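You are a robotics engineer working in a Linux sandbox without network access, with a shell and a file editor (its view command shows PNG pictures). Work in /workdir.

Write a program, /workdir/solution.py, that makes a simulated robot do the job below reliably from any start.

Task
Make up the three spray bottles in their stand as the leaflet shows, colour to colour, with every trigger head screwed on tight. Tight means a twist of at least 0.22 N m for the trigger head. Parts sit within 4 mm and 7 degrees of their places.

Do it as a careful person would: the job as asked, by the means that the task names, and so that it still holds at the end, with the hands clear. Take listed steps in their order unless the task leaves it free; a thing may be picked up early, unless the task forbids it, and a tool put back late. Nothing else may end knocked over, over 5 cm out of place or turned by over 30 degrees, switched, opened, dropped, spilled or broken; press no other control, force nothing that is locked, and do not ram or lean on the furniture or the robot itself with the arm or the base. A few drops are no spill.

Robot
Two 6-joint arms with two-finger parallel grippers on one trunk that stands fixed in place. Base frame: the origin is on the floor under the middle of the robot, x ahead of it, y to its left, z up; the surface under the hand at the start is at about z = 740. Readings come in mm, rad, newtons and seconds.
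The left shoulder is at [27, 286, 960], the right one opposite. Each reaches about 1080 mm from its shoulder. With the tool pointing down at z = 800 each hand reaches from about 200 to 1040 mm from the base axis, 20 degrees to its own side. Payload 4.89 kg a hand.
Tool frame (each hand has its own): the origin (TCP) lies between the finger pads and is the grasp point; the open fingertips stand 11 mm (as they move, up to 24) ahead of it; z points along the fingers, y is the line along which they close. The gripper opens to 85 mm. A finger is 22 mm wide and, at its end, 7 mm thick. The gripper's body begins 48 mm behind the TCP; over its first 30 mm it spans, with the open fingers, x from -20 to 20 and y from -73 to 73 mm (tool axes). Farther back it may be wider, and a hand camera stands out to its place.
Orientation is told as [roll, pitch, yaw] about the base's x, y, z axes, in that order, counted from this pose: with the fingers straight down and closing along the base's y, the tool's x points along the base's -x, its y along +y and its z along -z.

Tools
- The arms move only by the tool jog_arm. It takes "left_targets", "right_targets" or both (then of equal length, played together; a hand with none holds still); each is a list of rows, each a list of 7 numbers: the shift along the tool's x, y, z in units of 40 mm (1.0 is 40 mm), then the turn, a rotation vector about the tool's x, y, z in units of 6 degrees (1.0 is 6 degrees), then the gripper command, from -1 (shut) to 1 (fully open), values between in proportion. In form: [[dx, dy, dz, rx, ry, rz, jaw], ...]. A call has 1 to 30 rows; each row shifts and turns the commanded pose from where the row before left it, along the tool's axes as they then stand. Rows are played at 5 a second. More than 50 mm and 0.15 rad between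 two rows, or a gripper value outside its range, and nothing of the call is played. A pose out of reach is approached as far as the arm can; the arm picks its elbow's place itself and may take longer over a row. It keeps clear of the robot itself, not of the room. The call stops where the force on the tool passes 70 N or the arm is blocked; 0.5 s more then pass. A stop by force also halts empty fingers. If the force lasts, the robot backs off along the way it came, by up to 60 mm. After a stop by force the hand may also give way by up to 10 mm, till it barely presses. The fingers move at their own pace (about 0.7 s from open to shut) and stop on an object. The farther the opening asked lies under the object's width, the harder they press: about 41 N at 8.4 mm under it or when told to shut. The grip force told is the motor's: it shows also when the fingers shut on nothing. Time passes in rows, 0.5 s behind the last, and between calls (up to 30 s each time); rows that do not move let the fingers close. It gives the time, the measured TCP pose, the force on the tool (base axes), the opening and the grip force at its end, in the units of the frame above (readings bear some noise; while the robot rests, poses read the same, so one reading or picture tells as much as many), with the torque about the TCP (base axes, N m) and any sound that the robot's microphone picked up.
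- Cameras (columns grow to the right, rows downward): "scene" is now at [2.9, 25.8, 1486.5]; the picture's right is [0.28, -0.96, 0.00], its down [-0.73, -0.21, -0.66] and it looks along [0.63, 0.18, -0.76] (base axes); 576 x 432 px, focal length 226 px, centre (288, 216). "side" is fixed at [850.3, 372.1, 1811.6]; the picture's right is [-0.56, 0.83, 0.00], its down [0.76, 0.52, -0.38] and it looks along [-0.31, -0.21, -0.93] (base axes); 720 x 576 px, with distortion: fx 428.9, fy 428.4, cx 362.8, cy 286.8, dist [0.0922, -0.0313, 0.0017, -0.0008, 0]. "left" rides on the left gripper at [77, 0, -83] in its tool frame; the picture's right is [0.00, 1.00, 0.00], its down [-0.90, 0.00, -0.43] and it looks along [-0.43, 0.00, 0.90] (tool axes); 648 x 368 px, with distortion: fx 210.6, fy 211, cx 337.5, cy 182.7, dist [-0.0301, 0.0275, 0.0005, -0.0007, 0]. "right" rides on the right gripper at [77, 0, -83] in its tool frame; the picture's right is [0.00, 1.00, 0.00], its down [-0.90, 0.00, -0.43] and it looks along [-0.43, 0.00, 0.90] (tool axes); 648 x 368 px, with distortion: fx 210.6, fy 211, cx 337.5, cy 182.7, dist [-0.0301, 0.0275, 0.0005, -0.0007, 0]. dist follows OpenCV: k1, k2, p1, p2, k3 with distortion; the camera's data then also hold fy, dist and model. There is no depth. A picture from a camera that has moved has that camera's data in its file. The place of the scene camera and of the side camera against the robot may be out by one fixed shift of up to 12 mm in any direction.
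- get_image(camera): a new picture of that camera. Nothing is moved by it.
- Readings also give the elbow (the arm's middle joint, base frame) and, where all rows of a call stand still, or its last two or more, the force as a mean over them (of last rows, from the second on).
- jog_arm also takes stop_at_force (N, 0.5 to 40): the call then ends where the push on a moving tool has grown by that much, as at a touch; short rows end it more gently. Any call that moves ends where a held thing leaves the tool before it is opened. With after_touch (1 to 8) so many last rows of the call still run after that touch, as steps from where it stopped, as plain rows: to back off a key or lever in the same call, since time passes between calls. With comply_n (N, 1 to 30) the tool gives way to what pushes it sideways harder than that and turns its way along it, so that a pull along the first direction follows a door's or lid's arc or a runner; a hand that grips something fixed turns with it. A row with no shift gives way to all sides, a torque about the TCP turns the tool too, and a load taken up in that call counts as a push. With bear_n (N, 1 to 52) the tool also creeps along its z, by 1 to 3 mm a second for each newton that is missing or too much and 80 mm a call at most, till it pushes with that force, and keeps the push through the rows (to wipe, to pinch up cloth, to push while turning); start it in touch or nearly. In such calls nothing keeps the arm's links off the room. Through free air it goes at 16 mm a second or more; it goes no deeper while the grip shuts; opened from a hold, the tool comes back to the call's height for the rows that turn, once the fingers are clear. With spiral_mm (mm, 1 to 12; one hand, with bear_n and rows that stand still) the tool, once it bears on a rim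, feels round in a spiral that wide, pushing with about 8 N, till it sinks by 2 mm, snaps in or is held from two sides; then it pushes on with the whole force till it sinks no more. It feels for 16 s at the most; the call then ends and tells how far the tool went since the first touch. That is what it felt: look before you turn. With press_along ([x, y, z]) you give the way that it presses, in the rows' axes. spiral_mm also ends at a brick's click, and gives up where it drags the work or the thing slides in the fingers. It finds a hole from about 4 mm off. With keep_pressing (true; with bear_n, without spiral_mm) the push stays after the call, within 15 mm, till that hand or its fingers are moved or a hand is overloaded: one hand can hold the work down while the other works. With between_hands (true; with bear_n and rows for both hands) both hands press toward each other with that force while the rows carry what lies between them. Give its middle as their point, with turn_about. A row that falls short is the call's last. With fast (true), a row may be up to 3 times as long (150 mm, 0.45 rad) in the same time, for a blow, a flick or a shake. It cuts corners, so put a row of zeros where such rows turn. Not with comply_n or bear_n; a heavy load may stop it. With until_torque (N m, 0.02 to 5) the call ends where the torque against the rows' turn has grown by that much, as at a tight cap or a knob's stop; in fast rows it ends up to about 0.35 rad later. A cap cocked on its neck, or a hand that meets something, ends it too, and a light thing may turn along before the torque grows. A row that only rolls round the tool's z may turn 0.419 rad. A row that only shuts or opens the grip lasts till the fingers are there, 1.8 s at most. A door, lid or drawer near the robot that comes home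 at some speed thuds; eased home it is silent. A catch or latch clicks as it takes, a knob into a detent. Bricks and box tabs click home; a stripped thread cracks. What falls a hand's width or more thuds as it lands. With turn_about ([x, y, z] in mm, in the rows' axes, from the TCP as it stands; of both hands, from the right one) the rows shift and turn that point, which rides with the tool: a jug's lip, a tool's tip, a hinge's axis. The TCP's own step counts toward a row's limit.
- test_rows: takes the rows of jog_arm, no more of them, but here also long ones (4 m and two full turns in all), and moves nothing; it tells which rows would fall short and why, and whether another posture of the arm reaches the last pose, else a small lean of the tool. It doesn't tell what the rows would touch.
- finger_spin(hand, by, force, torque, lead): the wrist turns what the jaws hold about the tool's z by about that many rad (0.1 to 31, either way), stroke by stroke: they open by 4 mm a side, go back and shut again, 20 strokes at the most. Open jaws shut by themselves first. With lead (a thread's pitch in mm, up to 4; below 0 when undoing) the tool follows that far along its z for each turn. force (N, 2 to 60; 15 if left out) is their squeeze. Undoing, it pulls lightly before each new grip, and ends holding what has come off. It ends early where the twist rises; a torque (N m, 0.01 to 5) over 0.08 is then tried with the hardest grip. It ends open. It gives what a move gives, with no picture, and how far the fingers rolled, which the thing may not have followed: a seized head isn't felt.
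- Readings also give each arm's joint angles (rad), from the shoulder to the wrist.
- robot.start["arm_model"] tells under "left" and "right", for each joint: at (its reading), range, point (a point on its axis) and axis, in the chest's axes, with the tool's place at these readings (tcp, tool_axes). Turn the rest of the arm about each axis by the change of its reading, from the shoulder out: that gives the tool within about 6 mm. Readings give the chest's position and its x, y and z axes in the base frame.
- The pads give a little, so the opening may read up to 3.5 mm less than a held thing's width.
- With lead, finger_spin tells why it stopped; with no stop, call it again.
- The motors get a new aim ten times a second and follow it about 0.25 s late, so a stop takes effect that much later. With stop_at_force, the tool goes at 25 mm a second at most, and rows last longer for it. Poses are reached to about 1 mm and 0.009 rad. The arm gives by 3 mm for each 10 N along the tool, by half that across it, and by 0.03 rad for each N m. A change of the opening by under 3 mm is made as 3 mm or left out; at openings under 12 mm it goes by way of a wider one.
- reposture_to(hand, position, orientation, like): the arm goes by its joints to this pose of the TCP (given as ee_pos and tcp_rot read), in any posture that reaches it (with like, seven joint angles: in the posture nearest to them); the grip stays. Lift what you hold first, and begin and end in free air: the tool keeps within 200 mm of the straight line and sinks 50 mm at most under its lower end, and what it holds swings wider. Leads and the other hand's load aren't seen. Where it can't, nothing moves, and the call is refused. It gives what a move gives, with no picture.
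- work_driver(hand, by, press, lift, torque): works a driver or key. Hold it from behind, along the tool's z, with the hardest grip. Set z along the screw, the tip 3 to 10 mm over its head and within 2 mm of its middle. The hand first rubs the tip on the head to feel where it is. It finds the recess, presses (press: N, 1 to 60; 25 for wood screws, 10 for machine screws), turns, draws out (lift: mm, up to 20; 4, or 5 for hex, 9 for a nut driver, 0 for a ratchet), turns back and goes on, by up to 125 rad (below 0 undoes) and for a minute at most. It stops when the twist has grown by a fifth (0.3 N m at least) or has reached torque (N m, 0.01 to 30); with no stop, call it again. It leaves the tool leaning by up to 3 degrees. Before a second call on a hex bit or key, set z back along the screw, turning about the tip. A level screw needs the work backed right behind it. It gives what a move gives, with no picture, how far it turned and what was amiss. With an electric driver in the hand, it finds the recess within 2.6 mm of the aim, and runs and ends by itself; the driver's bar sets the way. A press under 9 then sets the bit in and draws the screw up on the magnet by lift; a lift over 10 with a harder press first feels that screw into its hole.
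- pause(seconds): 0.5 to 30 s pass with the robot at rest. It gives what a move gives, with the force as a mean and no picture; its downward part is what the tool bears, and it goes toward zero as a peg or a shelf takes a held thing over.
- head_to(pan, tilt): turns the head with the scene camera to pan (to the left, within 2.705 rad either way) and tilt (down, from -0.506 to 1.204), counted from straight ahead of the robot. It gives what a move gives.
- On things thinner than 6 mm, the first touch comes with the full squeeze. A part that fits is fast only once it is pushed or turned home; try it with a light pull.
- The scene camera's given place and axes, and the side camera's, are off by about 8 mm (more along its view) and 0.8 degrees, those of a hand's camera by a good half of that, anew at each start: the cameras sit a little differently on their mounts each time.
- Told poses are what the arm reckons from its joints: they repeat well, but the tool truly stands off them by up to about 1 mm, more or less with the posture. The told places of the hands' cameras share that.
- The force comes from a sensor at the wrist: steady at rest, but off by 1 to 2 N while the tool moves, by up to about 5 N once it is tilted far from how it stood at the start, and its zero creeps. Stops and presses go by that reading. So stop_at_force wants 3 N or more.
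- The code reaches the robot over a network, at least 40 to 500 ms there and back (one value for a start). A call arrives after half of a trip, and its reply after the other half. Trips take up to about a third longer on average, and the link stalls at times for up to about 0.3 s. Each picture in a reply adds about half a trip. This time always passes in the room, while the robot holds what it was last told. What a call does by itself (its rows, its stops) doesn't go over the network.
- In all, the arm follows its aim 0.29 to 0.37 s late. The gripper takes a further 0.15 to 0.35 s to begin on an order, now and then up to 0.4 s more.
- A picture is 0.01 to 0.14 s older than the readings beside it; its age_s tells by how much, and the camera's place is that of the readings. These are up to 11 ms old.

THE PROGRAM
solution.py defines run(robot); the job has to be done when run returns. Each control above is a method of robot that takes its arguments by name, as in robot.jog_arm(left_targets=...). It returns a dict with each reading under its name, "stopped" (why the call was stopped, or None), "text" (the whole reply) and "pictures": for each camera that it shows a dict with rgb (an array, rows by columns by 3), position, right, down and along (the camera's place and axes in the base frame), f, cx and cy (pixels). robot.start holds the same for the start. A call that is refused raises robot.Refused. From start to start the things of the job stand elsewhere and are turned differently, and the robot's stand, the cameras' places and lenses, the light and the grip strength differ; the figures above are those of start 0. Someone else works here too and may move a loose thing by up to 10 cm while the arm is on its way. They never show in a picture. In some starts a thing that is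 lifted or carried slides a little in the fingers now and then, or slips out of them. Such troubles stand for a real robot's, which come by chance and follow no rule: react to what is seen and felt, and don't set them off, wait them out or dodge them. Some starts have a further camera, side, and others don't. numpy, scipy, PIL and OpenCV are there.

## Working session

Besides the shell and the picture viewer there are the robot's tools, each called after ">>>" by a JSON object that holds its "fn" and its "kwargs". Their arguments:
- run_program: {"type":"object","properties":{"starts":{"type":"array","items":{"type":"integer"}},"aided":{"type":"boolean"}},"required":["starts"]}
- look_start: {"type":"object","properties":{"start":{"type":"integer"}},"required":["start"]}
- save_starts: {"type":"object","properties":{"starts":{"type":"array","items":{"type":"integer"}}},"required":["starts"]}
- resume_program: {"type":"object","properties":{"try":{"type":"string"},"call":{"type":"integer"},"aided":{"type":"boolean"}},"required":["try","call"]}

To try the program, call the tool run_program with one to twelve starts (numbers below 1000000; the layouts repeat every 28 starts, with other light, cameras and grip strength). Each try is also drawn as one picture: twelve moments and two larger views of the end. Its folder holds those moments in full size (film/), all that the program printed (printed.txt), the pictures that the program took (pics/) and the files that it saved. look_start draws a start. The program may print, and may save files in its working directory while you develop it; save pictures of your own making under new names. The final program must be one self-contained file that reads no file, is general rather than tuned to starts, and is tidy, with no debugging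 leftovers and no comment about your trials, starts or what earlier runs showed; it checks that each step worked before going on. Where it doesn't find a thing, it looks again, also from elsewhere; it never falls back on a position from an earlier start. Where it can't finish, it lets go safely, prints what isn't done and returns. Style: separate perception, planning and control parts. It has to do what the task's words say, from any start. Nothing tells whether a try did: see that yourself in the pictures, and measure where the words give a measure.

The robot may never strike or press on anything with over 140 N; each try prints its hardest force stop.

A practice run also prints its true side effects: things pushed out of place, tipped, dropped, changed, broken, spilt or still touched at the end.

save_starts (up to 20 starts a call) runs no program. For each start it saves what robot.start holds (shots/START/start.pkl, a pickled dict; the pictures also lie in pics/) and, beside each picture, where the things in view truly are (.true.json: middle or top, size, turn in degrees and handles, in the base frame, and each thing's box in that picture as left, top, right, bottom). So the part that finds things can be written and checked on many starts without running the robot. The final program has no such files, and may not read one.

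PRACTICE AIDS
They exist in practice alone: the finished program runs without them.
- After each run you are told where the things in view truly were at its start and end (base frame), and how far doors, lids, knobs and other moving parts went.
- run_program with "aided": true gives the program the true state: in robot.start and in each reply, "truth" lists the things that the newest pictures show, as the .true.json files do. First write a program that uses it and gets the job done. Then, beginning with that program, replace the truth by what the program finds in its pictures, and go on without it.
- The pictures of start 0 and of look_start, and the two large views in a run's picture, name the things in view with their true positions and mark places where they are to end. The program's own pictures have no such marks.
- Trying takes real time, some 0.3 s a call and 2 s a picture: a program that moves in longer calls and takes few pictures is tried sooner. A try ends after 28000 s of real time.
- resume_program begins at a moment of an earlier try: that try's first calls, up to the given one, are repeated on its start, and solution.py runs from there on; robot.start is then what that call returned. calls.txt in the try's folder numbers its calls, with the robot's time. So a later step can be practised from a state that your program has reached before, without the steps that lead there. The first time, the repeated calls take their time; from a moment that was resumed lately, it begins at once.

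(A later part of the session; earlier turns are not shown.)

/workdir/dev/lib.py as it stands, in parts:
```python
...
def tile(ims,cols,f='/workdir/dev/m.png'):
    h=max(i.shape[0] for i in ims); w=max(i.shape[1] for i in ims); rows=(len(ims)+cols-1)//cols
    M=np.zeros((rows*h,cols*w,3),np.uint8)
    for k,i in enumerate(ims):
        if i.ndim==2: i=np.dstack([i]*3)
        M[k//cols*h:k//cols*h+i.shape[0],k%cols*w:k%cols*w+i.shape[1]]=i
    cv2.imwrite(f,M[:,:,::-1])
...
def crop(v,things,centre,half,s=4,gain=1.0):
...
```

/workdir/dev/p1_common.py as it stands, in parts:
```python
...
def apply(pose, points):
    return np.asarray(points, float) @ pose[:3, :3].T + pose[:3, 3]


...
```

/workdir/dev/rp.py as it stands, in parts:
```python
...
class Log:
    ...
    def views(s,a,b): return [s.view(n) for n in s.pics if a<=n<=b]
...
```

```bash
cd /workdir/runs; awk '$1>=325 && $1<=660' 014_start0/dbg.txt | cut -c1-230
```

```text
331 487  held 0.30 0.32 (13 fits) d [0.1 0.1 0. ] [ 0. -0.  0.] [ 603.3  111.7 1024.3] y30 t0 err [ 0.3 -0.3  0.3] (y-60 t1)
331 487  seat green bottle True 0.61 [602.5 111.6 838.6] y89 t0 err [-0.5 -0.4 -0.4] (y89 t0)
333 497   jog l 17 {'stop_at_force': 6.0} [602.1, 111.6, 955.1] yaw -31.1 F [0.6, -0.1, 0.2] Tz 0.01 o 10.1 stopped in row 17 (left hand): the force on the tool changed by as much as was asked; the commanded pose now l 
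333 497  put o 10.1 rel target [-0.4  0.8  0.8]
336 500  sits True 0.67 [602.5 111.6 852.9] y29 t0 err [ 0.5 -0.4 -1.1] (y-61 t0)
345 513 close tube True 0.64 [ 570.  -195.7  835. ] y0 t0 err [-1.  -1.7 -0. ] (y-90 t0)
345 513 PICK tube left g0 L0 cost 0.6 -> blue bottle 
349 521  still True 0.50 0.59 [ 570.4 -195.9  835.2] y0 t0 err [-0.6 -1.9  0.2] (y-90 t0)
352 526  still True 0.47 0.54 [ 571.  -195.7  834.9] y0 t1 err [ 0.  -1.7 -0.1] (y-90 t0)
355 531  still True 0.23 0.51 [ 571.6 -195.9  834.9] y0 t1 err [ 0.6 -1.9 -0.1] (y-90 t0)
362 540  held 0.35 0.40 (13 fits) d [0.1 0.1 0.1] [-0.2  0.1  0. ] [ 603.8  227.1 1024.8] y29 t0 err [ 0.8 -0.9 -0.2] (y-61 t1)
362 540  seat blue bottle True 0.46 [603.6 225.3 838.7] y-91 t0 err [ 0.6 -0.7 -0.3] (y88 t0)
364 551  put o 10.1 rel target [ 1.8  0.8 -1.3]
367 554  sits True 0.67 [603.7 225.3 853. ] y29 t0 err [-0.3 -0.7 -1. ] (y-62 t0)
376 566 close tube True 0.61 [ 665.5 -196.2  834. ] y0 t0 err [-0.5 -1.2 -1. ] (y-90 t0)
376 566 PICK tube left g0 L15 cost 0.8 -> red bottle 
380 577  still True 0.24 0.50 [ 665.7 -196.2  834.5] y-0 t0 err [-0.3 -1.2 -0.5] (y-90 t0)
383 582  still True 0.22 0.42 [ 665.7 -196.   834.6] y-0 t1 err [-0.3 -1.  -0.4] (y-90 t0)
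386 587  still False 0.15 [ 665.7 -196.   834.6] y-0 t1 err [-0.3 -1.  -0.4] (y-90 t0)
387 588 !! tube: it isn't between the fingers; trying again
396 598 close tube True 0.62 [ 665.6 -195.7  834.2] y-0 t0 err [-0.4 -0.7 -0.8] (y-90 t0)
396 598 PICK tube left g0 L15 cost 0.8 -> red bottle 
400 605  still True 0.33 0.52 [ 665.3 -195.7  834.3] y-0 t0 err [-0.7 -0.7 -0.7] (y-90 t0)
403 610  still True 0.25 0.45 [ 664.8 -195.7  834.6] y-0 t0 err [-1.2 -0.7 -0.4] (y-90 t0)
406 615  still True 0.21 0.40 [ 664.5 -195.5  834.4] y-0 t1 err [-1.5 -0.5 -0.6] (y-90 t0)
413 626  held 0.32 0.36 (13 fits) d [-0.1 -0.1 -0.1] [ 0.1 -0.1 -0.2] [ 606.8  341.5 1025.3] y58 t0 err [-0.2 -0.5 -0.7] (y-33 t1)
413 626  seat red bottle True 0.60 [606.4 340.5 838.6] y90 t0 err [ 0.4 -1.5 -0.4] (y-91 t0)
415 636   jog l 17 {'stop_at_force': 6.0} [606.1, 340.6, 956.1] yaw 74.8 F [0.4, 0.2, -0.2] Tz 0.03 o 9.6 stopped in row 17 (left hand): the force on the tool changed by as much as was asked; the commanded pose now l 
415 636  put o 9.6 rel target [ 1.   0.7 -0.1]
418 639  sits True 0.64 [606.4 340.5 852.9] y60 t0 err [ 0.4 -1.5 -1.1] (y-31 t0)
427 648 close green head True 0.78 [541.5 -99.7 781.3] y125 t4 err [ 0.5 -2.7 -0.7] (y125 t0)
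427 648 PICK green head left g0 L0 cost 0.4 -> green bottle 
431 658  still True 0.74 0.76 [541.  -99.3 781.3] y125 t3 err [ 0.  -2.3 -0.7] (y125 t0)
434 663  still True 0.65 0.72 [540.8 -99.2 781.1] y125 t4 err [-0.2 -2.2 -0.9] (y125 t0)
437 668  still True 0.63 0.67 [540.8 -99.3 780.6] y125 t3 err [-0.2 -2.3 -1.4] (y125 t0)
444 680  held 0.35 0.38 (13 fits) d [0.5 0.3 0.1] [ 0.  -0.3  0.1] [586.2 108.3 985.5] y-78 t0 err [ 1.2  0.3 -1.5] (y-78 t4)
444 680  seat green bottle True 0.53 [602.5 111.4 838.7] y89 t0 err [-0.5 -0.6 -0.3] (y89 t0)
446 684   jog l 14 {'stop_at_force': 6.0} [604.2, 111.5, 984.9] yaw 12.1 F [0.5, 0.3, 1.1] Tz 0.0 o 28.1 stopped in row 9 (left hand): the force on the tool changed by as much as was asked; the commanded pose now li 
452 688  held 0.37 0.37 (13 fits) d [ 0.2  0.1 -0.1] [-0.  -0.1 -0.1] [587.5 108.4 985.1] y-78 t0 err [ 1.5  0.4 -0.9] (y-78 t3)
452 688  seat green bottle True 0.51 [602.9 111.1 838.6] y91 t0 err [-0.1 -0.9 -0.4] (y89 t0)
454 692   jog l 14 {'stop_at_force': 6.0} [604.9, 110.1, 984.8] yaw 13.5 F [0.4, 0.3, 1.3] Tz 0.0 o 28.1 stopped in row 9 (left hand): the force on the tool changed by as much as was asked; the commanded pose now li 
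455 709   jog l 3 {'bear_n': 6, 'spiral_mm': 4} [604.8, 110.3, 984.5] yaw 13.9 F [0.4, -0.1, 4.1] Tz 0.0 o 28.1  
456 710   jog l 8 {'stop_at_force': 6.0} [604.7, 110.3, 984.5] yaw 13.9 F [0.2, -0.1, 1.2] Tz 0.01 o 28.1 stopped in row 2 (left hand): the force on the tool changed by as much as was asked; the commanded pose now li 
462 714  held 0.35 0.37 (13 fits) d [ 0.1  0.1 -0.1] [-0.  -0.1 -0.2] [588.3 106.8 985.1] y-76 t0 err [ 1.3 -0.2 -0.9] (y-76 t3)
462 714  seat green bottle True 0.46 [602.3 111.2 838.7] y91 t0 err [ 0.3 -0.8 -0.3] (y88 t0)
464 718   jog l 14 {'stop_at_force': 6.0} [604.2, 111.4, 984.8] yaw 13.4 F [0.2, 0.3, 2.1] Tz 0.01 o 28.1 stopped in row 9 (left hand): the force on the tool changed by as much as was asked; the commanded pose now li 
465 735   jog l 3 {'bear_n': 6, 'spiral_mm': 4} [602.7, 110.8, 984.7] yaw 14.4 F [1.5, 1.0, 6.1] Tz -0.02 o 28.1  
466 737   jog l 8 {'stop_at_force': 6.0} [602.8, 111.0, 984.8] yaw 13.7 F [1.1, -0.1, 1.1] Tz 0.0 o 28.1 stopped in row 3 (left hand): the force on the tool changed by as much as was asked; the commanded pose now li 
467 738 !! head: it doesn't go in; trying again
470 745  held 0.50 0.51 (13 fits) d [-0.   0.2  0.6] [ 0.   0.2 -0.2] [539.1 -98.8 807.6] y126 t3 err [-0.9 -2.8 -1.4] (y125 t1)
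472 749   jog l 13 {'stop_at_force': 6.0} [528.4, -106.7, 807.1] yaw -145.3 F [0.8, 0.1, 0.0] Tz 0.0 o 28.1 stopped in row 13 (left hand): the force on the tool changed by as much as was asked; the commanded pose now l 
472 749  put o 28.1 rel target [0.3 0.  0.1]
482 758 close green head True 0.76 [540.8 -99.5 781.9] y124 t2 err [-1.2 -1.5 -0.1] (y124 t0)
482 758 PICK green head left g0 L0 cost 0.4 -> green bottle 
486 762  still True 0.72 0.75 [540.7 -99.6 781.6] y124 t2 err [-1.3 -1.6 -0.4] (y124 t0)
489 767  still True 0.66 0.72 [540.6 -99.7 781.3] y124 t3 err [-1.4 -1.7 -0.7] (y124 t0)
492 772  still True 0.62 0.70 [540.5 -99.7 780.7] y124 t3 err [-1.5 -1.7 -1.3] (y124 t0)
499 784  held 0.32 0.40 (13 fits) d [ 1.3  0.1 -1.8] [ 0.  -3.1  0.1] [587.4 107.7 986.6] y-78 t3 err [ 2.4 -0.3  0.6] (y-78 t3)
499 784  seat green bottle True 0.45 [602.3 111.2 838.6] y91 t0 err [ 0.3 -0.8 -0.4] (y88 t0)
501 788   jog l 14 {'stop_at_force': 6.0} [603.4, 112.0, 986.6] yaw 12.3 F [0.4, 0.6, 1.9] Tz 0.01 o 28.1 stopped in row 8 (left hand): the force on the tool changed by as much as was asked; the commanded pose now li 
507 792  held 0.40 0.41 (13 fits) d [0.  0.1 0. ] [-0.  0. -0.] [587.3 107.5 985.2] y-78 t0 err [ 2.3 -0.5  0.2] (y-78 t6)
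507 792  seat green bottle True 0.52 [602.1 110.9 838.8] y91 t0 err [ 0.1 -1.1 -0.2] (y88 t0)
509 796   jog l 14 {'stop_at_force': 6.0} [603.8, 111.6, 986.3] yaw 11.8 F [0.8, 0.4, 0.8] Tz 0.01 o 28.1 stopped in row 8 (left hand): the force on the tool changed by as much as was asked; the commanded pose now li 
510 813   jog l 3 {'bear_n': 6, 'spiral_mm': 4} [603.7, 111.7, 985.3] yaw 11.4 F [0.3, 1.2, 5.4] Tz 0.03 o 28.1  
511 814   jog l 9 {'stop_at_force': 6.0} [604.5, 111.7, 986.3] yaw 11.4 F [0.7, 0.8, 2.9] Tz 0.0 o 28.1 stopped in row 2 (left hand): the force on the tool changed by as much as was asked; the commanded pose now li 
517 818  held 0.43 0.43 (13 fits) d [0.  0.1 0. ] [ 0.  0. -0.] [586.8 106.7 985.4] y-78 t0 err [ 2.8 -0.3  0.4] (y-78 t6)
517 818  seat green bottle True 0.48 [602.4 110.8 838.9] y91 t0 err [ 0.4 -1.2 -0.1] (y87 t0)
519 822   jog l 14 {'stop_at_force': 6.0} [604.2, 111.3, 986.6] yaw 12.4 F [0.7, 0.6, 1.5] Tz 0.01 o 28.1 stopped in row 8 (left hand): the force on the tool changed by as much as was asked; the commanded pose now li 
520 839   jog l 3 {'bear_n': 6, 'spiral_mm': 4} [604.0, 111.4, 985.6] yaw 11.9 F [0.7, 0.9, 5.3] Tz -0.01 o 28.1  
521 840   jog l 9 {'stop_at_force': 6.0} [603.8, 110.9, 985.3] yaw 12.2 F [1.0, 0.7, 1.0] Tz 0.0 o 28.1 stopped in row 2 (left hand): the force on the tool changed by as much as was asked; the commanded pose now li 
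522 841 !! head: it doesn't go in; trying again
525 848  held 0.41 0.54 (13 fits) d [0.3 0.  2.4] [0.  2.4 0. ] [ 542.1 -100.   806.9] y124 t1 err [-0.9 -2.  -1.1] (y124 t2)
527 854   jog l 14 {'stop_at_force': 6.0} [527.6, -108.6, 806.9] yaw -145.7 F [0.2, 0.1, 0.7] Tz 0.02 o 28.1 stopped in row 14 (left hand): the force on the tool changed by as much as was asked; the commanded pose now l 
527 854  put o 28.1 rel target [ 0.2 -0.  -0.2]
538 865 close red head True 0.64 [ 644.7 -136.7  765.8] y83 t93 err [-1.3 -0.7  0.8] (y-99 t94)
538 865 !! head: no room to take it; trying again
545 872 close red head True 0.61 [ 644.7 -136.6  764.5] y79 t93 err [-1.3 -0.6 -0.5] (y-99 t94)
545 872 !! head: no room to take it; trying again
552 882 close blue head True 0.66 [439.5 118.9 758.1] y-126 t94 err [ 0.5 -2.1  1.1] (y55 t94)
552 882 PICK blue head left g2 L62 cost 5.5 -> [471. 346.] 
556 892  still True 0.69 0.65 [439.4 119.1 756.6] y-125 t94 err [ 0.4 -1.9 -0.4] (y55 t94)
559 897  still True 0.61 0.64 [439.4 119.1 756.6] y-125 t94 err [ 0.4 -1.9 -0.4] (y55 t94)
562 902  still True 0.50 0.61 [439.5 119.  756.6] y-125 t94 err [ 0.5 -2.  -0.4] (y55 t94)
568 916  held 0.59 0.64 (13 fits) d [ 1.6  0.3 -0.2] [ 0.1 -0.2 -0.1] [485.  342.4 802.8] y80 t0 err [-2.   0.4 -1.2] (y80 t1)
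570 921   jog l 14 {'stop_at_force': 6.0} [473.9, 358.6, 760.9] yaw 79.9 F [2.4, -1.2, -0.1] Tz -0.35 o 34.8 stopped in row 14 (left hand): the force on the tool changed by as much as was asked; the commanded pose now l 
570 921  put o 34.8 rel target [ 0.5  0.5 -0.8]
580 932 close blue head True 0.85 [486.8 342.8 773.4] y79 t1 err [-0.2 -0.2 -0.6] (y79 t0)
580 932 PICK blue head left g0 L0 cost 1.3 -> blue bottle 
584 937  still True 0.86 0.84 [486.8 342.7 773.4] y79 t1 err [-0.2 -0.3 -0.6] (y79 t0)
587 942  still True 0.81 0.82 [486.8 342.8 773.4] y79 t1 err [-0.2 -0.2 -0.6] (y79 t0)
590 947  still True 0.66 0.77 [486.9 342.8 773.4] y79 t1 err [-0.1 -0.2 -0.6] (y79 t0)
597 959  held 0.70 0.74 (13 fits) d [-0.3  0.2  0.3] [-0.   0.1 -0. ] [588.7 222.2 985.5] y-78 t0 err [ 0.7 -0.8 -0.5] (y-78 t1)
597 959  seat blue bottle True 0.57 [603.8 225.2 838.7] y-90 t0 err [ 0.8 -0.8 -0.3] (y88 t0)
599 964  put o 28.1 rel target [ 1.2  1.  -0.9]
604 985   jog l 30 {'bear_n': 6, 'until_torque': 0.12} [604.2, 227.0, 969.2] yaw -166.6 F [-0.3, -0.7, 4.6] Tz 0.06 o 28.1  
609 1005   jog l 30 {'bear_n': 6, 'until_torque': 0.12} [603.6, 226.6, 967.2] yaw -166.7 F [0.2, 0.8, 4.8] Tz 0.05 o 28.1  
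614 1025   jog l 30 {'bear_n': 6, 'until_torque': 0.12} [602.5, 226.2, 966.0] yaw -166.7 F [0.4, -1.0, 6.3] Tz 0.04 o 28.1  
619 1045   jog l 28 {'bear_n': 6, 'until_torque': 0.12} [602.0, 225.1, 964.8] yaw -150.1 F [0.5, 0.5, 4.2] Tz 0.05 o 28.1  
620 1049   jog l 17 {'until_torque': np.float64(0.3)} [601.6, 226.9, 964.5] yaw -174.7 F [0.4, -0.1, 3.7] Tz 0.14 o 28.1  
625 1064   jog l 30 {'until_torque': 0.33} [608.3, 225.5, 964.6] yaw 3.9 F [0.3, 1.2, 0.8] Tz 0.0 o 28.1 stopped in row 4 (left hand): the torque grew by the amount asked; the commanded pose is now the measured one 
625 1064 !! SCREW turned 728.8027737608882 off 4.961861123008492 sunk 5.699288290732056
626 1064   jog l 1 {'until_torque': 0.1} [608.4, 225.6, 964.6] yaw 3.9 F [0.2, 1.2, 0.7] Tz -0.01 o 28.1  
629 1067  sits False 0.59 [593.  224.7 939.4] y-86 t1 err [ 5.  -0.3 -0.6] (y-85 t0)
637 1074  sits False 0.64 [593.  224.7 939.4] y-86 t1 err [ 5.  -0.3 -0.6] (y-85 t0)
637 1074 FIND blue head [608. 226. 933.]
653 1088 take_in missing ['blue head'] 40722
```

```bash
cd /workdir/runs && awk '$1>=300 && $1<=470' 014_start1/dbg.txt | cut -c1-200; echo; awk '$1>=178' 014_start3/dbg.txt | cut -c1-200
```

```text
306 460  held 0.78 0.81 (13 fits) d [0.6 0.4 0.5] [-0.1 -0.  -0. ] [522.6 158.5 942.4] y-59 t0 err [-0.4 -0.5  0.4] (y-150 t2)
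306 460  seat blue bottle True 0.59 [521.8 159.4 838.2] y91 t0 err [-0.2  0.4 -0.8] (y92 t0)
308 466   jog l 14 {'stop_at_force': 6.0} [522.1, 159.6, 918.2] yaw 106.3 F [0.7, 0.3, 2.3] Tz 0.01 o 41.6 stopped in row 14 (left hand): the force on the tool changed by as much as was asked; the com
308 466  put o 41.6 rel target [ 0.3 -0.3  0.1]
311 468  sits True 0.74 [521.7 159.3 898.2] y-59 t0 err [-0.3  0.3 -0.8] (y-149 t0)
320 483 close tube True 0.60 [ 357.4 -231.6  834.6] y-0 t1 err [ 0.4  1.4 -0.4] (y-86 t0)
320 483 PICK tube left g0 L0 cost 0.5 -> green bottle 
324 492  still True 0.53 0.55 [ 357.8 -231.6  834.8] y-0 t1 err [ 0.8  1.4 -0.2] (y-86 t0)
327 498  still True 0.46 0.50 [ 358.4 -231.6  834.7] y-0 t1 err [ 1.4  1.4 -0.3] (y-86 t0)
330 503  still True 0.18 0.45 [ 358.4 -231.8  834.5] y-0 t1 err [ 1.4  1.2 -0.5] (y-86 t0)
337 513  held 0.20 0.32 (13 fits) d [2.4 0.1 0.2] [  0.  -12.7   0.1] [ 542.6   35.6 1026.4] y33 t13 err [17.6 -6.4  1.4] (y-53 t1)
337 513  seat green bottle True 0.54 [525.4  44.7 837.8] y-90 t0 err [ 0.4  0.7 -1.2] (y-90 t0)
339 523   jog l 17 {'stop_at_force': 6.0} [527.6, 43.5, 967.5] yaw -29.7 F [-0.9, 0.0, 1.1] Tz -0.03 o 9.6 stopped in row 12 (left hand): the force on the tool changed by as much as was asked; the com
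345 527  held 0.31 0.45 (13 fits) d [4.2 0.1 5.5] [ 0.1 -7.9  0.2] [ 532.2   41.  1020.2] y30 t8 err [ 35.2 -20.  -10.8] (y-50 t22)
345 527  seat green bottle True 0.46 [524.4  44.  837.7] y-89 t0 err [ 0.4 -0.  -1.3] (y-89 t0)
347 537   jog l 17 {'stop_at_force': 6.0} [531.6, 40.2, 966.3] yaw -28.6 F [-1.1, 0.1, -0.7] Tz -0.03 o 9.6 stopped in row 13 (left hand): the force on the tool changed by as much as was asked; the co
348 555   jog l 3 {'bear_n': 6, 'spiral_mm': 4} [531.5, 44.4, 963.1] yaw -28.6 F [-1.8, -1.0, 5.8] Tz -0.04 o 9.6  
349 557   jog l 7 {'stop_at_force': 6.0} [531.6, 43.7, 962.8] yaw -28.6 F [-1.7, -0.3, 5.5] Tz -0.04 o 9.6 stopped in row 5 (left hand): the force on the tool changed by as much as was asked; the comm
355 561  held 0.39 0.43 (13 fits) d [0.3 0.2 0.2] [-0.   0.2 -0. ] [ 522.9   44.1 1024.1] y31 t0 err [ 34.9 -18.9 -17.9] (y-51 t31)
355 561  seat green bottle True 0.44 [526.4  44.2 837.6] y-89 t0 err [ 1.4  0.2 -1.4] (y-91 t0)
357 571   jog l 17 {'stop_at_force': 6.0} [533.6, 40.1, 965.8] yaw -29.0 F [-1.0, 0.0, -0.7] Tz -0.04 o 9.6 stopped in row 12 (left hand): the force on the tool changed by as much as was asked; the co
358 588   jog l 3 {'bear_n': 6, 'spiral_mm': 4} [532.6, 36.7, 963.6] yaw -29.0 F [-1.2, 0.7, 4.4] Tz -0.05 o 9.6  
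359 590   jog l 7 {'stop_at_force': 6.0} [532.8, 37.0, 962.8] yaw -29.0 F [-1.9, -0.1, 5.2] Tz -0.07 o 9.6 stopped in row 6 (left hand): the force on the tool changed by as much as was asked; the comm
360 592 !! tube: it doesn't go in; trying again
364 596  held 0.39 0.46 (13 fits) d [0.2 0.2 0.2] [0.  0.1 0.1] [ 358.3 -231.5  862.1] y-0 t1 err [ 20.3 -33.5 -16.9] (y-80 t31)
366 601  put o 9.6 rel target [ 0.1 -1.  -2.8]
367 603   jog l 1 {} [360.4, -241.3, 936.6] yaw -59.1 F [-0.5, -0.2, 0.2] Tz -0.03 o 20.0  thud
376 618 close tube True 0.17 0.64 (50 fits) [ 376.3 -239.5  754.3] y22 t91 err [ 1.3 -0.5  2.3] (y-159 t89)
383 629 close tube True 0.60 [ 375.6 -239.1  752. ] y23 t89 err [ 0.6 -0.1 -0. ] (y-159 t89)
383 629 PICK tube right g1 L60 cost 5.1 -> green bottle 
390 644  still True 0.55 0.59 [ 375.4 -239.1  751.6] y29 t89 err [ 0.4 -0.1 -0.4] (y-159 t89)
393 650  still True 0.54 0.57 [ 375.3 -239.1  751.4] y21 t89 err [ 0.3 -0.1 -0.6] (y-159 t89)
396 655  still True 0.58 0.57 [ 375.2 -239.1  751.5] y17 t89 err [ 0.2 -0.1 -0.5] (y-159 t89)
403 668  held 0.31 0.34 (13 fits) d [0.1 0.2 0.1] [-0.   0.1  0.3] [ 526.5   44.2 1023.9] y151 t0 err [-0.5  0.2 -0.1] (y16 t1)
403 668  seat green bottle False 0.00 [526.4  44.2 837.6] y-89 t0 err [ 1.4  0.2 -1.4] (y-92 t0)
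403 668 !! tube: its seat isn't where it was; trying again
407 676  held 0.60 0.61 (13 fits) d [0.3 0.1 0.2] [-0.   0.   0.2] [ 374.6 -238.7  779. ] y16 t89 err [-0.4  0.3 -0. ] (y-159 t89)
409 681   jog r 13 {'stop_at_force': 6.0} [411.4, -330.3, 769.9] yaw -70.5 F [-0.7, -1.4, 1.0] Tz -0.09 o 9.6 stopped in row 13 (right hand): the force on the tool changed by as much as was asked; the
409 681  put o 9.6 rel target [-0.2 -0.3 -0.6]
420 699 close tube True 0.64 [ 546.6 -219.5  835.1] y-0 t1 err [0.6 0.5 0.1] (y-86 t0)
420 699 PICK tube right g0 L0 cost 0.5 -> green bottle 
424 709  still True 0.48 0.59 [ 546.7 -219.3  835.4] y-0 t1 err [0.7 0.7 0.4] (y-86 t0)
427 714  still True 0.40 0.54 [ 546.7 -219.3  835.5] y-0 t1 err [0.7 0.7 0.5] (y-86 t0)
430 720  still True 0.15 0.48 [ 546.6 -219.4  835.3] y-0 t1 err [0.6 0.6 0.3] (y-86 t0)
437 728  held 0.36 0.54 (13 fits) d [2.1 0.  6. ] [ 0.5 -8.9  0.7] [ 514.9   51.6 1018.4] y30 t9 err [-12.1   8.6  -4.6] (y-55 t1)
437 728  seat green bottle True 0.39 [525.1  43.  837.6] y-91 t0 err [ 0.1 -1.  -1.4] (y-92 t0)
439 738   jog r 17 {'stop_at_force': 6.0} [521.8, 44.3, 970.0] yaw 149.6 F [-0.3, 0.5, 1.3] Tz 0.0 o 10.0 stopped in row 12 (right hand): the force on the tool changed by as much as was asked; the com
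445 743  held 0.37 0.45 (13 fits) d [ 5.7  0.2 -1.9] [ 0.6 -6.8  1.3] [ 519.5   48.5 1027.1] y27 t7 err [-29.5  20.5  -7.9] (y-55 t20)
445 743  seat green bottle True 0.36 [525.6  43.7 837.5] y-89 t0 err [-0.4 -0.3 -1.5] (y-90 t0)
447 753   jog r 17 {'stop_at_force': 6.0} [518.7, 47.0, 966.0] yaw 152.8 F [-0.2, 0.9, 1.0] Tz -0.03 o 9.6 stopped in row 12 (right hand): the force on the tool changed by as much as was asked; the co
448 770   jog r 3 {'bear_n': 6, 'spiral_mm': 4} [522.9, 46.4, 962.6] yaw 152.8 F [-0.6, 1.9, 7.3] Tz -0.01 o 9.6  
449 772   jog r 7 {'stop_at_force': 6.0} [523.7, 46.6, 962.0] yaw 152.8 F [-0.3, 0.8, 5.9] Tz -0.05 o 9.6 stopped in row 6 (right hand): the force on the tool changed by as much as was asked; the comm
455 777  held 0.13 0.30 (13 fits) d [ 0.8 -0.1 -2.6] [0.2 5.7 0.1] [ 535.    39.2 1027.7] y31 t6 err [-31.   19.2 -15.3] (y-50 t37)
455 777  seat green bottle True 0.41 [523.4  44.8 837.4] y-87 t0 err [-1.6  0.8 -1.6] (y-90 t0)
457 786   jog r 17 {'stop_at_force': 6.0} [515.3, 48.0, 968.4] yaw 155.7 F [-0.4, 0.6, 1.3] Tz -0.02 o 9.6 stopped in row 11 (right hand): the force on the tool changed by as much as was asked; the co
458 804   jog r 3 {'bear_n': 6, 'spiral_mm': 4} [519.8, 49.6, 965.6] yaw 155.7 F [0.0, -0.2, 6.6] Tz -0.02 o 9.6  
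459 805   jog r 8 {'stop_at_force': 6.0} [519.7, 49.6, 965.9] yaw 155.7 F [0.1, 0.4, 3.9] Tz -0.02 o 9.6 stopped in row 3 (right hand): the force on the tool changed by as much as was asked; the comma
460 806 !! tube: it doesn't go in; trying again
463 810  held 0.32 0.41 (13 fits) d [-5.8 -0.  -1. ] [-0.5 10.2  0.1] [ 552.1 -229.   866.7] y0 t10 err [-12.9  24.   -8.3] (y-79 t31)
465 815  put o 9.6 rel target [-0.6 -1.4 -3. ]
466 817   jog r 1 {} [545.1, -218.9, 932.3] yaw 122.1 F [0.2, 0.3, 0.9] Tz 0.0 o 20.0  thud

179 233  put o 24.3 rel target [ 1.   0.5 -1. ]
182 236  sits True 0.49 [540.3 153.6 838.6] y-91 t0 err [-0.7 -1.4 -0.4] (y90 t0)
192 252 close green bottle True 0.79 [301.4 263.7 826.3] y153 t1 err [ 1.4 -0.3  0.3] (y-27 t0)
192 252 PICK green bottle right g0 L0 cost 0.2 -> stand 
197 269  still True 0.64 0.73 [301.4 263.7 826.2] y153 t1 err [ 1.4 -0.3  0.2] (y-27 t0)
200 274  still True 0.72 0.66 [301.2 263.6 826.2] y153 t1 err [ 1.2 -0.4  0.2] (y-27 t0)
203 279  still True 0.70 0.64 [301.1 263.5 826.2] y153 t0 err [ 1.1 -0.5  0.2] (y-27 t0)
210 287  held 0.55 0.68 (13 fits) d [ 4.8  0.2 -2. ] [ 0.2 -1.3  0.4] [540.9  36.2 887.7] y89 t2 err [ 1.9 -3.8  4.7] (y-91 t0)
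210 287  seat stand True 0.62 [541.5 153.9 762.2] y-90 t0 err [ 1.5 -0.1 -0.8] (y-90 t0)
212 292   jog r 14 {'stop_at_force': 6.0} [539.4, 43.4, 923.4] yaw 105.4 F [-0.1, -0.7, 1.5] Tz 0.0 o 24.3 stopped in row 12 (right hand): the force on the tool changed by as much as was asked; the co
218 296  held 0.70 0.70 (13 fits) d [0.1 0.3 0.1] [ 0.2 -0.   0.1] [541.5  38.6 885.3] y89 t0 err [ 1.5 -3.4  4.3] (y-90 t2)
218 296  seat stand True 0.60 [541.6 154.  762.2] y-90 t0 err [ 1.6 -0.  -0.8] (y-90 t0)
220 301   jog r 14 {'stop_at_force': 6.0} [540.0, 44.3, 923.5] yaw 105.0 F [0.1, -0.5, 1.1] Tz 0.01 o 24.3 stopped in row 12 (right hand): the force on the tool changed by as much as was asked; the co
221 318   jog r 3 {'bear_n': 6, 'spiral_mm': 4} [542.0, 41.7, 922.9] yaw 104.0 F [0.1, -0.3, 6.4] Tz 0.0 o 24.3  
222 320   jog r 6 {'stop_at_force': 6.0} [541.8, 41.7, 922.9] yaw 104.0 F [0.1, -0.1, 0.7] Tz 0.01 o 24.3 stopped in row 4 (right hand): the force on the tool changed by as much as was asked; the comm
228 324  held 0.68 0.69 (13 fits) d [-0.1  0.3 -0.1] [-0.1  0.1  0.3] [540.1  39.  884.3] y90 t0 err [ 2.1 -4.   4.3] (y-89 t2)
228 324  seat stand True 0.62 [541.5 153.9 762.2] y-90 t0 err [ 1.5 -0.1 -0.8] (y-90 t0)
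230 329   jog r 14 {'stop_at_force': 6.0} [540.5, 44.3, 923.2] yaw 105.5 F [0.3, -0.4, 0.7] Tz 0.02 o 24.3 stopped in row 12 (right hand): the force on the tool changed by as much as was asked; the co
231 346   jog r 3 {'bear_n': 6, 'spiral_mm': 4} [543.2, 42.1, 922.7] yaw 104.9 F [-0.8, -1.2, 5.4] Tz 0.02 o 24.3  
232 348   jog r 6 {'stop_at_force': 6.0} [543.1, 42.2, 922.7] yaw 104.9 F [-0.1, -0.3, 1.2] Tz 0.01 o 24.3 stopped in row 4 (right hand): the force on the tool changed by as much as was asked; the com
233 348 !! bottle: it doesn't go in; trying again
234 348 test_rows right hand would fall short: row 21, 22, 23, 24, 25, 26, 27, 28, 29, 30 (row 21: the arm would meet the other arm; short by 42.0 mm and 0.0 rad; no clear posture reaches the last pos
234 348 !! Not done: no way there
```

```bash
cd /workdir/runs && awk '$1>=440' 014_start7/dbg.txt | grep -v still | cut -c1-190 | head -70
```

```text
444 783  held 0.45 0.55 (13 fits) d [-5.7  0.1  1.4] [ 0.4 10.9 -0.9] [ 496.3  176.8 1025.6] y62 t11 err [ 0.3 -2.2  2.6] (y-20 t11)
444 783  seat red bottle True 0.42 [485.2 181.8 838.1] y91 t0 err [ 0.2 -2.2 -0.9] (y-87 t0)
446 793   jog r 17 {'stop_at_force': 6.0} [488.9, 180.5, 954.0] yaw 148.5 F [2.0, -0.6, 1.9] Tz -0.01 o 9.6 stopped in row 15 (right hand): the force on the tool changed by as much as was as
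447 811   jog r 3 {'bear_n': 6, 'spiral_mm': 4} [485.9, 182.2, 951.1] yaw 148.4 F [2.0, -1.7, 4.4] Tz -0.02 o 9.6  
448 813  put o 9.6 rel target [-1.2 -0.1 -1. ]
451 817  sits True 0.62 [485.2 181.8 852.4] y61 t0 err [ 1.2 -3.2 -1.6] (y-22 t0)
462 837 close green head True 0.70 [ 465.5 -191.3  780.4] y-177 t2 err [-0.5 -0.3 -1.6] (y-177 t0)
462 837 PICK green head left g0 L0 cost 0.3 -> green bottle 
479 865  held 0.39 0.40 (13 fits) d [-0.3 -0.1  0.2] [-0.   0.2 -0.1] [467.3 -49.6 985.9] y-78 t0 err [ 0.3  0.4 -1.1] (y-78 t3)
479 865  seat green bottle True 0.49 [482.4 -46.6 839.2] y92 t0 err [ 0.4 -0.6  0.2] (y90 t0)
481 871   jog l 14 {'stop_at_force': 6.0} [482.5, -45.8, 970.7] yaw 12.2 F [0.0, 0.8, 1.3] Tz 0.0 o 28.1 stopped in row 14 (left hand): the force on the tool changed by as much as was asked;
481 871  put o 28.1 rel target [ 0.6  0.4 -0.8]
482 878   jog l 30 {'bear_n': 6, 'until_torque': 0.12} [482.9, -46.0, 969.1] yaw -167.8 F [0.0, 0.5, 5.0] Tz 0.02 o 28.1  
483 880   jog l 6 {'bear_n': 6, 'until_torque': 0.12} [482.4, -46.5, 968.8] yaw 157.0 F [1.1, 0.0, 5.0] Tz 0.04 o 28.1  
488 901   jog l 30 {'bear_n': 6, 'until_torque': 0.12} [481.4, -46.3, 967.7] yaw 157.0 F [0.6, 1.4, 6.0] Tz 0.04 o 28.1  
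493 921   jog l 30 {'bear_n': 6, 'until_torque': 0.12} [481.1, -46.5, 966.5] yaw 157.0 F [-0.5, 1.3, 5.7] Tz 0.03 o 28.1  
498 940   jog l 22 {'bear_n': 6, 'until_torque': 0.12} [481.4, -47.8, 965.5] yaw -151.2 F [-2.3, 0.9, 6.6] Tz 0.03 o 28.1  
499 949   jog l 30 {'until_torque': np.float64(0.30000000000000004)} [480.7, -44.5, 964.6] yaw 166.3 F [0.5, 0.2, 0.6] Tz 0.09 o 28.1 stopped in row 30 (left hand): the torque grew by the am
499 949 !! SCREW turned 745.1189632500029 off -12.83751101139537 sunk 6.1009381442579524
500 951   jog l 7 {'until_torque': 0.1} [480.9, -45.2, 964.6] yaw 175.9 F [-0.2, 1.0, -0.5] Tz -0.06 o 28.1  
503 954  sits True 0.78 [465.3 -43.9 939.3] y-94 t0 err [-0.7  0.1 -0.7] (y-94 t0)
512 975 close red head True 0.58 [ 370.6 -386.5  757.7] y-42 t88 err [1.6 0.5 0.7] (y-103 t87)
512 975 PICK red head left g2 L85 cost 9.4 -> [375. -50.] 
528 1017  held 0.54 0.56 (13 fits) d [ 0.1  0.1 -0.2] [ 0.   0.2 -0.8] [338.5 -56.3 785.5] y-21 t87 err [0.5 0.7 0.5] (y-82 t87)
530 1023   jog l 14 {'stop_at_force': 6.0} [360.6, -48.2, 772.4] yaw -16.0 F [0.8, 0.7, -0.4] Tz 0.0 o 34.8 stopped in row 14 (left hand): the force on the tool changed by as much as was ask
530 1023  put o 34.8 rel target [ 0.3 -0.6  0.1]
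543 1050 close red head True 0.63 [337.1 -56.1 757. ] y-18 t93 err [ 0.1 -1.1 -0. ] (y166 t94)
543 1050 PICK red head left g2 L73 cost 8.9 -> [396. -50.] 
559 1098  held 0.56 0.58 (13 fits) d [-0.1  0.2  0.4] [ 0.  -0.1 -1.2] [360.2 -55.6 784.6] y-16 t93 err [1.2 0.4 0.6] (y-166 t93)
561 1104   jog l 13 {'stop_at_force': 6.0} [375.4, -46.0, 771.8] yaw -17.4 F [1.1, 0.4, 0.1] Tz -0.02 o 34.8 stopped in row 13 (left hand): the force on the tool changed by as much as was as
561 1104  put o 34.8 rel target [-0.5 -0.9 -0.5]
573 1129 close red head True 0.70 [357.5 -57.5 757. ] y-17 t93 err [ 0.5 -0.5  0. ] (y165 t94)
573 1129 PICK red head left g2 L62 cost 5.0 -> [284.  78.] 
589 1170  held 0.55 0.57 (13 fits) d [-0.7  0.4  0.4] [ 0.   0.1 -0.8] [296.5  69.5 799.4] y60 t1 err [-1.5  0.5 -0.6] (y60 t0)
591 1176   jog l 14 {'stop_at_force': 6.0} [289.9, 88.1, 764.9] yaw 57.8 F [-2.9, -2.3, 3.5] Tz 0.26 o 34.8 stopped in row 14 (left hand): the force on the tool changed by as much as was ask
591 1176  put o 34.8 rel target [-0.2  0.1  0.9]
603 1195 close red head True 0.76 [297.1  69.2 773.5] y59 t2 err [-0.9 -0.8 -0.5] (y59 t0)
603 1195 PICK red head right g0 L0 cost 0.5 -> red bottle 
620 1224  held 0.45 0.53 (13 fits) d [0.7 0.3 0.7] [ 0.1 -0.2  0.1] [469.1 178.1 985.2] y-78 t0 err [ 0.1  0.1 -1.8] (y-77 t1)
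620 1224  seat red bottle True 0.55 [483.9 183.2 838.1] y93 t0 err [-1.1 -1.8 -0.9] (y-87 t0)
622 1229  put o 28.1 rel target [-0.   0.6 -0.6]
623 1235   jog r 24 {'bear_n': 6, 'until_torque': 0.12} [483.9, 182.5, 969.0] yaw -125.3 F [3.2, 0.7, 5.3] Tz 0.03 o 28.1  
628 1256   jog r 30 {'bear_n': 6, 'until_torque': 0.12} [483.5, 183.1, 967.6] yaw -125.2 F [0.8, -0.1, 5.7] Tz 0.02 o 28.1  
633 1276   jog r 30 {'bear_n': 6, 'until_torque': 0.12} [483.7, 183.7, 965.9] yaw -125.2 F [1.7, -0.3, 5.6] Tz 0.03 o 28.1  
638 1297   jog r 30 {'bear_n': 6, 'until_torque': 0.12} [483.9, 184.6, 964.5] yaw -125.2 F [0.9, -0.5, 6.3] Tz 0.02 o 28.1  
643 1312   jog r 4 {'bear_n': 6, 'until_torque': 0.12} [484.0, 183.7, 964.7] yaw 31.1 F [1.4, -0.9, 5.8] Tz 0.03 o 28.1  
644 1321   jog r 30 {'until_torque': np.float64(0.30000000000000004)} [483.9, 183.4, 963.1] yaw -13.4 F [2.0, -0.5, 3.8] Tz 0.12 o 28.1  
645 1328   jog r 30 {'until_torque': np.float64(0.21000000000000002)} [484.0, 183.6, 962.7] yaw -56.2 F [0.5, -0.8, 1.1] Tz 0.04 o 28.1 stopped in row 30 (right hand): the torque grew by the
645 1328 !! SCREW turned 790.5168025837165 off -55.55012113031142 sunk 7.7009967807790645
646 1330   jog r 7 {'until_torque': 0.1} [484.1, 183.7, 963.2] yaw -46.5 F [1.2, -0.3, -0.8] Tz -0.07 o 28.1 stopped in row 7 (right hand): the torque grew by the amount asked; the commanded
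649 1333  sits True 0.70 [473.6 195.4 937.2] y-137 t1 err [-0.4 -0.6 -2.8] (y-136 t0)
660 1358 close blue head True 0.56 [ 284.9 -173.3  761.7] y138 t86 err [-1.1 -0.3  1.7] (y-148 t89)
660 1358 PICK blue head left g2 L85 cost 11.7 -> [345. -75.] 
675 1392  held 0.32 0.32 (13 fits) d [ 0.1 -0.   0.2] [ 0.   0.1 -0.2] [380.8 -76.8 790.3] y158 t85 err [-1.2  0.2  0.3] (y-150 t86)
677 1397   jog l 13 {'stop_at_force': 6.0} [356.0, -83.4, 773.2] yaw -27.5 F [0.8, 0.3, -0.7] Tz 0.01 o 34.8 stopped in row 13 (left hand): the force on the tool changed by as much as was as
677 1397  put o 34.8 rel target [-0.6 -0.5  0. ]
692 1424 close blue head True 0.58 [377.9 -78.1 758.3] y157 t88 err [-0.1 -2.1  1.3] (y-20 t94)
692 1424 PICK blue head right g2 L85 cost 10.4 -> [263.  34.] 
707 1460  held 0.53 0.53 (13 fits) d [0.3 0.4 0.2] [-0.  -0.1 -0.7] [297.8  48.5 785.9] y178 t88 err [-0.2 -2.5 -0.1] (y128 t88)
709 1465   jog r 13 {'stop_at_force': 6.0} [277.8, 34.6, 772.0] yaw 177.6 F [0.8, -0.7, -0.5] Tz 0.0 o 34.8 stopped in row 13 (right hand): the force on the tool changed by as much as was as
709 1465  put o 34.8 rel target [-0.2 -0.1 -0.5]
719 1478 close blue head True 0.61 [297.2  47.4 757.7] y177 t96 err [-0.8 -2.6  0.7] (y-1 t94)
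719 1478 PICK blue head right g2 L73 cost 9.2 -> [577. -46.] 
735 1530  held 0.30 0.37 (13 fits) d [-0.2 -0.2  0.5] [ 0.2  0.  -0.9] [611.8 -56.  785.8] y138 t96 err [-1.2 -1.   0.8] (y-31 t95)
737 1535   jog r 13 {'stop_at_force': 6.0} [593.1, -58.9, 773.0] yaw -42.6 F [1.3, -1.1, -1.5] Tz 0.0 o 34.8 stopped in row 13 (right hand): the force on the tool changed by as much as was a
737 1535  put o 34.8 rel target [-0.1  0.2 -0.4]
747 1548 close blue head True 0.64 [612.6 -56.  756.6] y137 t93 err [-1.4 -1.  -0.4] (y-40 t94)
747 1548 PICK blue head right g2 L62 cost 5.0 -> [331.  -6.] 
759 1577 !! head: no way there; trying again
762 1579  held 0.48 0.48 (13 fits) d [0.2 0.6 0.4] [ 0.1 -0.  -0.6] [612.4 -57.7 784.2] y140 t95 err [-1.6 -1.7  0.2] (y-36 t94)
```

```bash
cd /workdir/runs && ls 009_start0 008_start0 | head -30; tail -60 009_start0/printed.txt | cut -c1-170; awk '$1>=425 && $1<=446' 014_start7/dbg.txt | cut -c1-190
```

```text
008_start0:
calls.txt
film
film.png
pics
printed.txt
shots.pkl
solution.py

009_start0:
calls.txt
film
film.png
pics
printed.txt
shots.pkl
solution.py
on 240.3 [601.6, 112.0, 970.6] [ 0.  -0.1 60.2] F [-0.2, 0.0, 1.4] T [-0.03, -0.01, 0.01] o 28.1 40.9 stopped in row 2 (right hand): the force on the tool changed by as m
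('trigger head', [611.0, 128.0, 946.0], 150.0, 0) ('counter refill bottle', [602.0, 113.0, 839.0], -90.0, 0)
turn 201.5 246.1 [602.9, 111.1, 969.3] [  -0.2    0.2 -141.3] F [0.1, -0.5, 4.1] T [-0.03, 0.03, 0.06] o 28.1 40.5  
turn 381.3 263.2 [602.8, 111.1, 967.8] [  -0.6    0.2 -141.1] F [-0.5, 1.9, 6.2] T [0.35, 0.2, 0.06] o 28.1 40.7  
turn 561.9 282.6 [603.6, 111.1, 966.6] [  -0.7   -0.3 -141.3] F [-2.2, 1.0, 5.9] T [0.23, 0.27, 0.04] o 28.1 40.6  
turn 733.0 300.4 [602.9, 111.3, 965.0] [  -0.4   -0.1 -132.4] F [-0.3, 0.5, 0.4] T [0.01, 0.0, 0.0] o 28.1 40.5 stopped in row 19 (right hand): the torque grew by the amo
stopped in row 19 (right hand): the torque grew by the amount asked; the commanded pose is now the measured one
('trigger head', [613.0, 123.0, 940.0], 138.0, 0) ('counter refill bottle', [602.0, 111.0, 839.0], -90.0, 0)
back 442.8 307.4 [603.4, 111.5, 967.6] [ -0.1  -0.2 157.8] F [0.0, 0.2, -0.2] T [0.02, -0.06, -0.03] o 28.1 41.0  
back 263.0 324.4 [603.4, 111.6, 969.1] [  0.1  -0.6 157.6] F [-1.7, 0.8, -0.1] T [0.1, 0.46, -0.04] o 28.1 40.5  
back 82.9 341.4 [603.6, 111.3, 970.6] [  0.5  -0.5 157.8] F [-1.2, -0.7, 0.5] T [0.0, 0.35, -0.02] o 28.1 40.8  
back -97.2 357.8 [603.3, 111.1, 971.7] [ -0.1   0.  157.9] F [0.0, 0.0, -0.6] T [0.03, -0.01, 0.03] o 28.1 40.9  
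off 359.8 [603.8, 111.4, 1002.1] [ -0.1  -0.1 157.9] F [0.2, -0.4, -0.8] T [0.08, 0.04, -0.01] o 28.1 40.6  
on 364.8 [602.7, 111.5, 971.2] [  0.2   0.  119.9] F [0.4, 0.2, 1.4] T [-0.05, 0.04, 0.01] o 28.1 40.8 stopped in row 2 (right hand): the force on the tool changed by as 
('trigger head', [595.0, 125.0, 946.0], -150.0, 0) ('counter refill bottle', [603.0, 111.0, 839.0], -88.0, 0)
turn 261.2 371.8 [602.7, 110.3, 968.7] [  -0.1    0.  -141.3] F [0.0, 0.1, 4.7] T [-0.08, -0.07, 0.03] o 28.1 41.1  
turn 441.4 391.4 [603.6, 110.2, 967.8] [  -0.4    0.2 -141.3] F [0.5, 2.9, 5.5] T [0.32, 0.05, 0.04] o 28.1 41.0  
turn 620.9 408.5 [603.2, 110.2, 966.0] [  -0.6    0.2 -141. ] F [-0.7, 2.7, 4.0] T [0.32, 0.12, 0.05] o 28.1 40.5  
turn 734.1 426.9 [603.1, 110.0, 965.1] [ -0.4   0.2 -74.2] F [0.5, 0.2, 0.5] T [0.11, 0.03, 0.0] o 28.1 41.0 stopped in row 14 (right hand): the torque grew by the amount
stopped in row 14 (right hand): the torque grew by the amount asked; the commanded pose is now the measured one
('trigger head', [598.0, 126.0, 940.0], -164.0, 0) ('counter refill bottle', [602.0, 111.0, 839.0], -87.0, 0)
back 503.9 432.7 [603.2, 110.8, 967.0] [  0.   -0.4 156. ] F [0.3, 0.7, 0.9] T [0.28, 0.12, -0.03] o 28.1 40.5  
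back 323.8 449.7 [603.0, 110.9, 968.3] [  0.   -0.3 156.2] F [-0.8, 0.3, 0.8] T [0.21, 0.38, -0.01] o 28.1 41.0  
back 144.0 466.9 [602.8, 111.0, 970.4] [ -0.2  -0.4 156.2] F [-0.2, 1.5, 0.5] T [0.36, 0.2, -0.01] o 28.1 40.5  
back -35.8 483.5 [602.7, 110.4, 971.9] [  0.    0.1 156.2] F [0.5, 0.3, -0.3] T [-0.02, 0.07, 0.01] o 28.1 41.0  
back -216.0 500.5 [602.2, 111.1, 973.4] [  0.2  -0.1 156.4] F [0.7, -0.3, -0.2] T [0.07, 0.09, 0.0] o 28.1 41.5  
off 502.5 [602.0, 111.0, 1003.1] [  0.2  -0.1 156.3] F [0.6, -0.6, -0.1] T [0.08, 0.06, 0.01] o 28.1 40.9  
426 742  held 0.35 0.48 (13 fits) d [5.6 0.2 0. ] [ -0.5 -10.2  -0.8] [ 471.7  190.6 1026.2] y61 t10 err [-11.3   5.6   1.2] (y-26 t1)
426 742  seat red bottle True 0.43 [485.1 182.7 838.4] y88 t0 err [ 1.1 -2.3 -0.6] (y-91 t0)
428 752   jog r 17 {'stop_at_force': 6.0} [480.2, 184.7, 968.7] yaw 147.3 F [0.7, -0.1, 0.3] Tz -0.03 o 10.0 stopped in row 12 (right hand): the force on the tool changed by as much as was a
434 757  held 0.26 0.42 (13 fits) d [-2.7 -0.2 -2.6] [ 0.2 14.1 -0.5] [ 503.3  170.6 1031.8] y59 t14 err [-13.7   5.6  -3.2] (y-23 t29)
434 757  seat red bottle True 0.46 [485.8 182.8 838.3] y91 t0 err [-0.2 -2.2 -0.7] (y-88 t0)
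436 767   jog r 17 {'stop_at_force': 6.0} [483.6, 185.0, 971.0] yaw 149.3 F [2.0, -0.6, 0.3] Tz -0.01 o 10.0 stopped in row 11 (right hand): the force on the tool changed by as much as was a
437 776   jog r 3 {'bear_n': 6, 'spiral_mm': 4} [489.0, 186.2, 962.9] yaw 149.3 F [3.8, -0.7, -0.5] Tz -0.01 o 10.0 stopped in row 3 (right hand): it sank and bears again, or is held from tw
438 778   jog r 7 {'stop_at_force': 6.0} [489.7, 186.0, 959.9] yaw 149.3 F [3.8, 0.4, 0.2] Tz 0.0 o 10.0 stopped in row 3 (right hand): the force on the tool changed by as much as was asked;
444 783  held 0.45 0.55 (13 fits) d [-5.7  0.1  1.4] [ 0.4 10.9 -0.9] [ 496.3  176.8 1025.6] y62 t11 err [ 0.3 -2.2  2.6] (y-20 t11)
444 783  seat red bottle True 0.42 [485.2 181.8 838.1] y91 t0 err [ 0.2 -2.2 -0.9] (y-87 t0)
446 793   jog r 17 {'stop_at_force': 6.0} [488.9, 180.5, 954.0] yaw 148.5 F [2.0, -0.6, 1.9] Tz -0.01 o 9.6 stopped in row 15 (right hand): the force on the tool changed by as much as was as
```

```bash
cd /workdir/dev && export OMP_NUM_THREADS=1 && cat > t1.py <<'E'
from rp import *
ims=[]
for run,ns in (('014_start0',(331,362)),('014_start1',(337,437)),('014_start7',(444,))):
    L=Log(run)
    for n in ns:
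        for v in L.views(n-3,n):
            c=apply(v.tool,(0,0,60)); ims.append(crop(v,[],c,95,2))
tile(ims,5)
E
python t1.py
```

```text
(no output)
```

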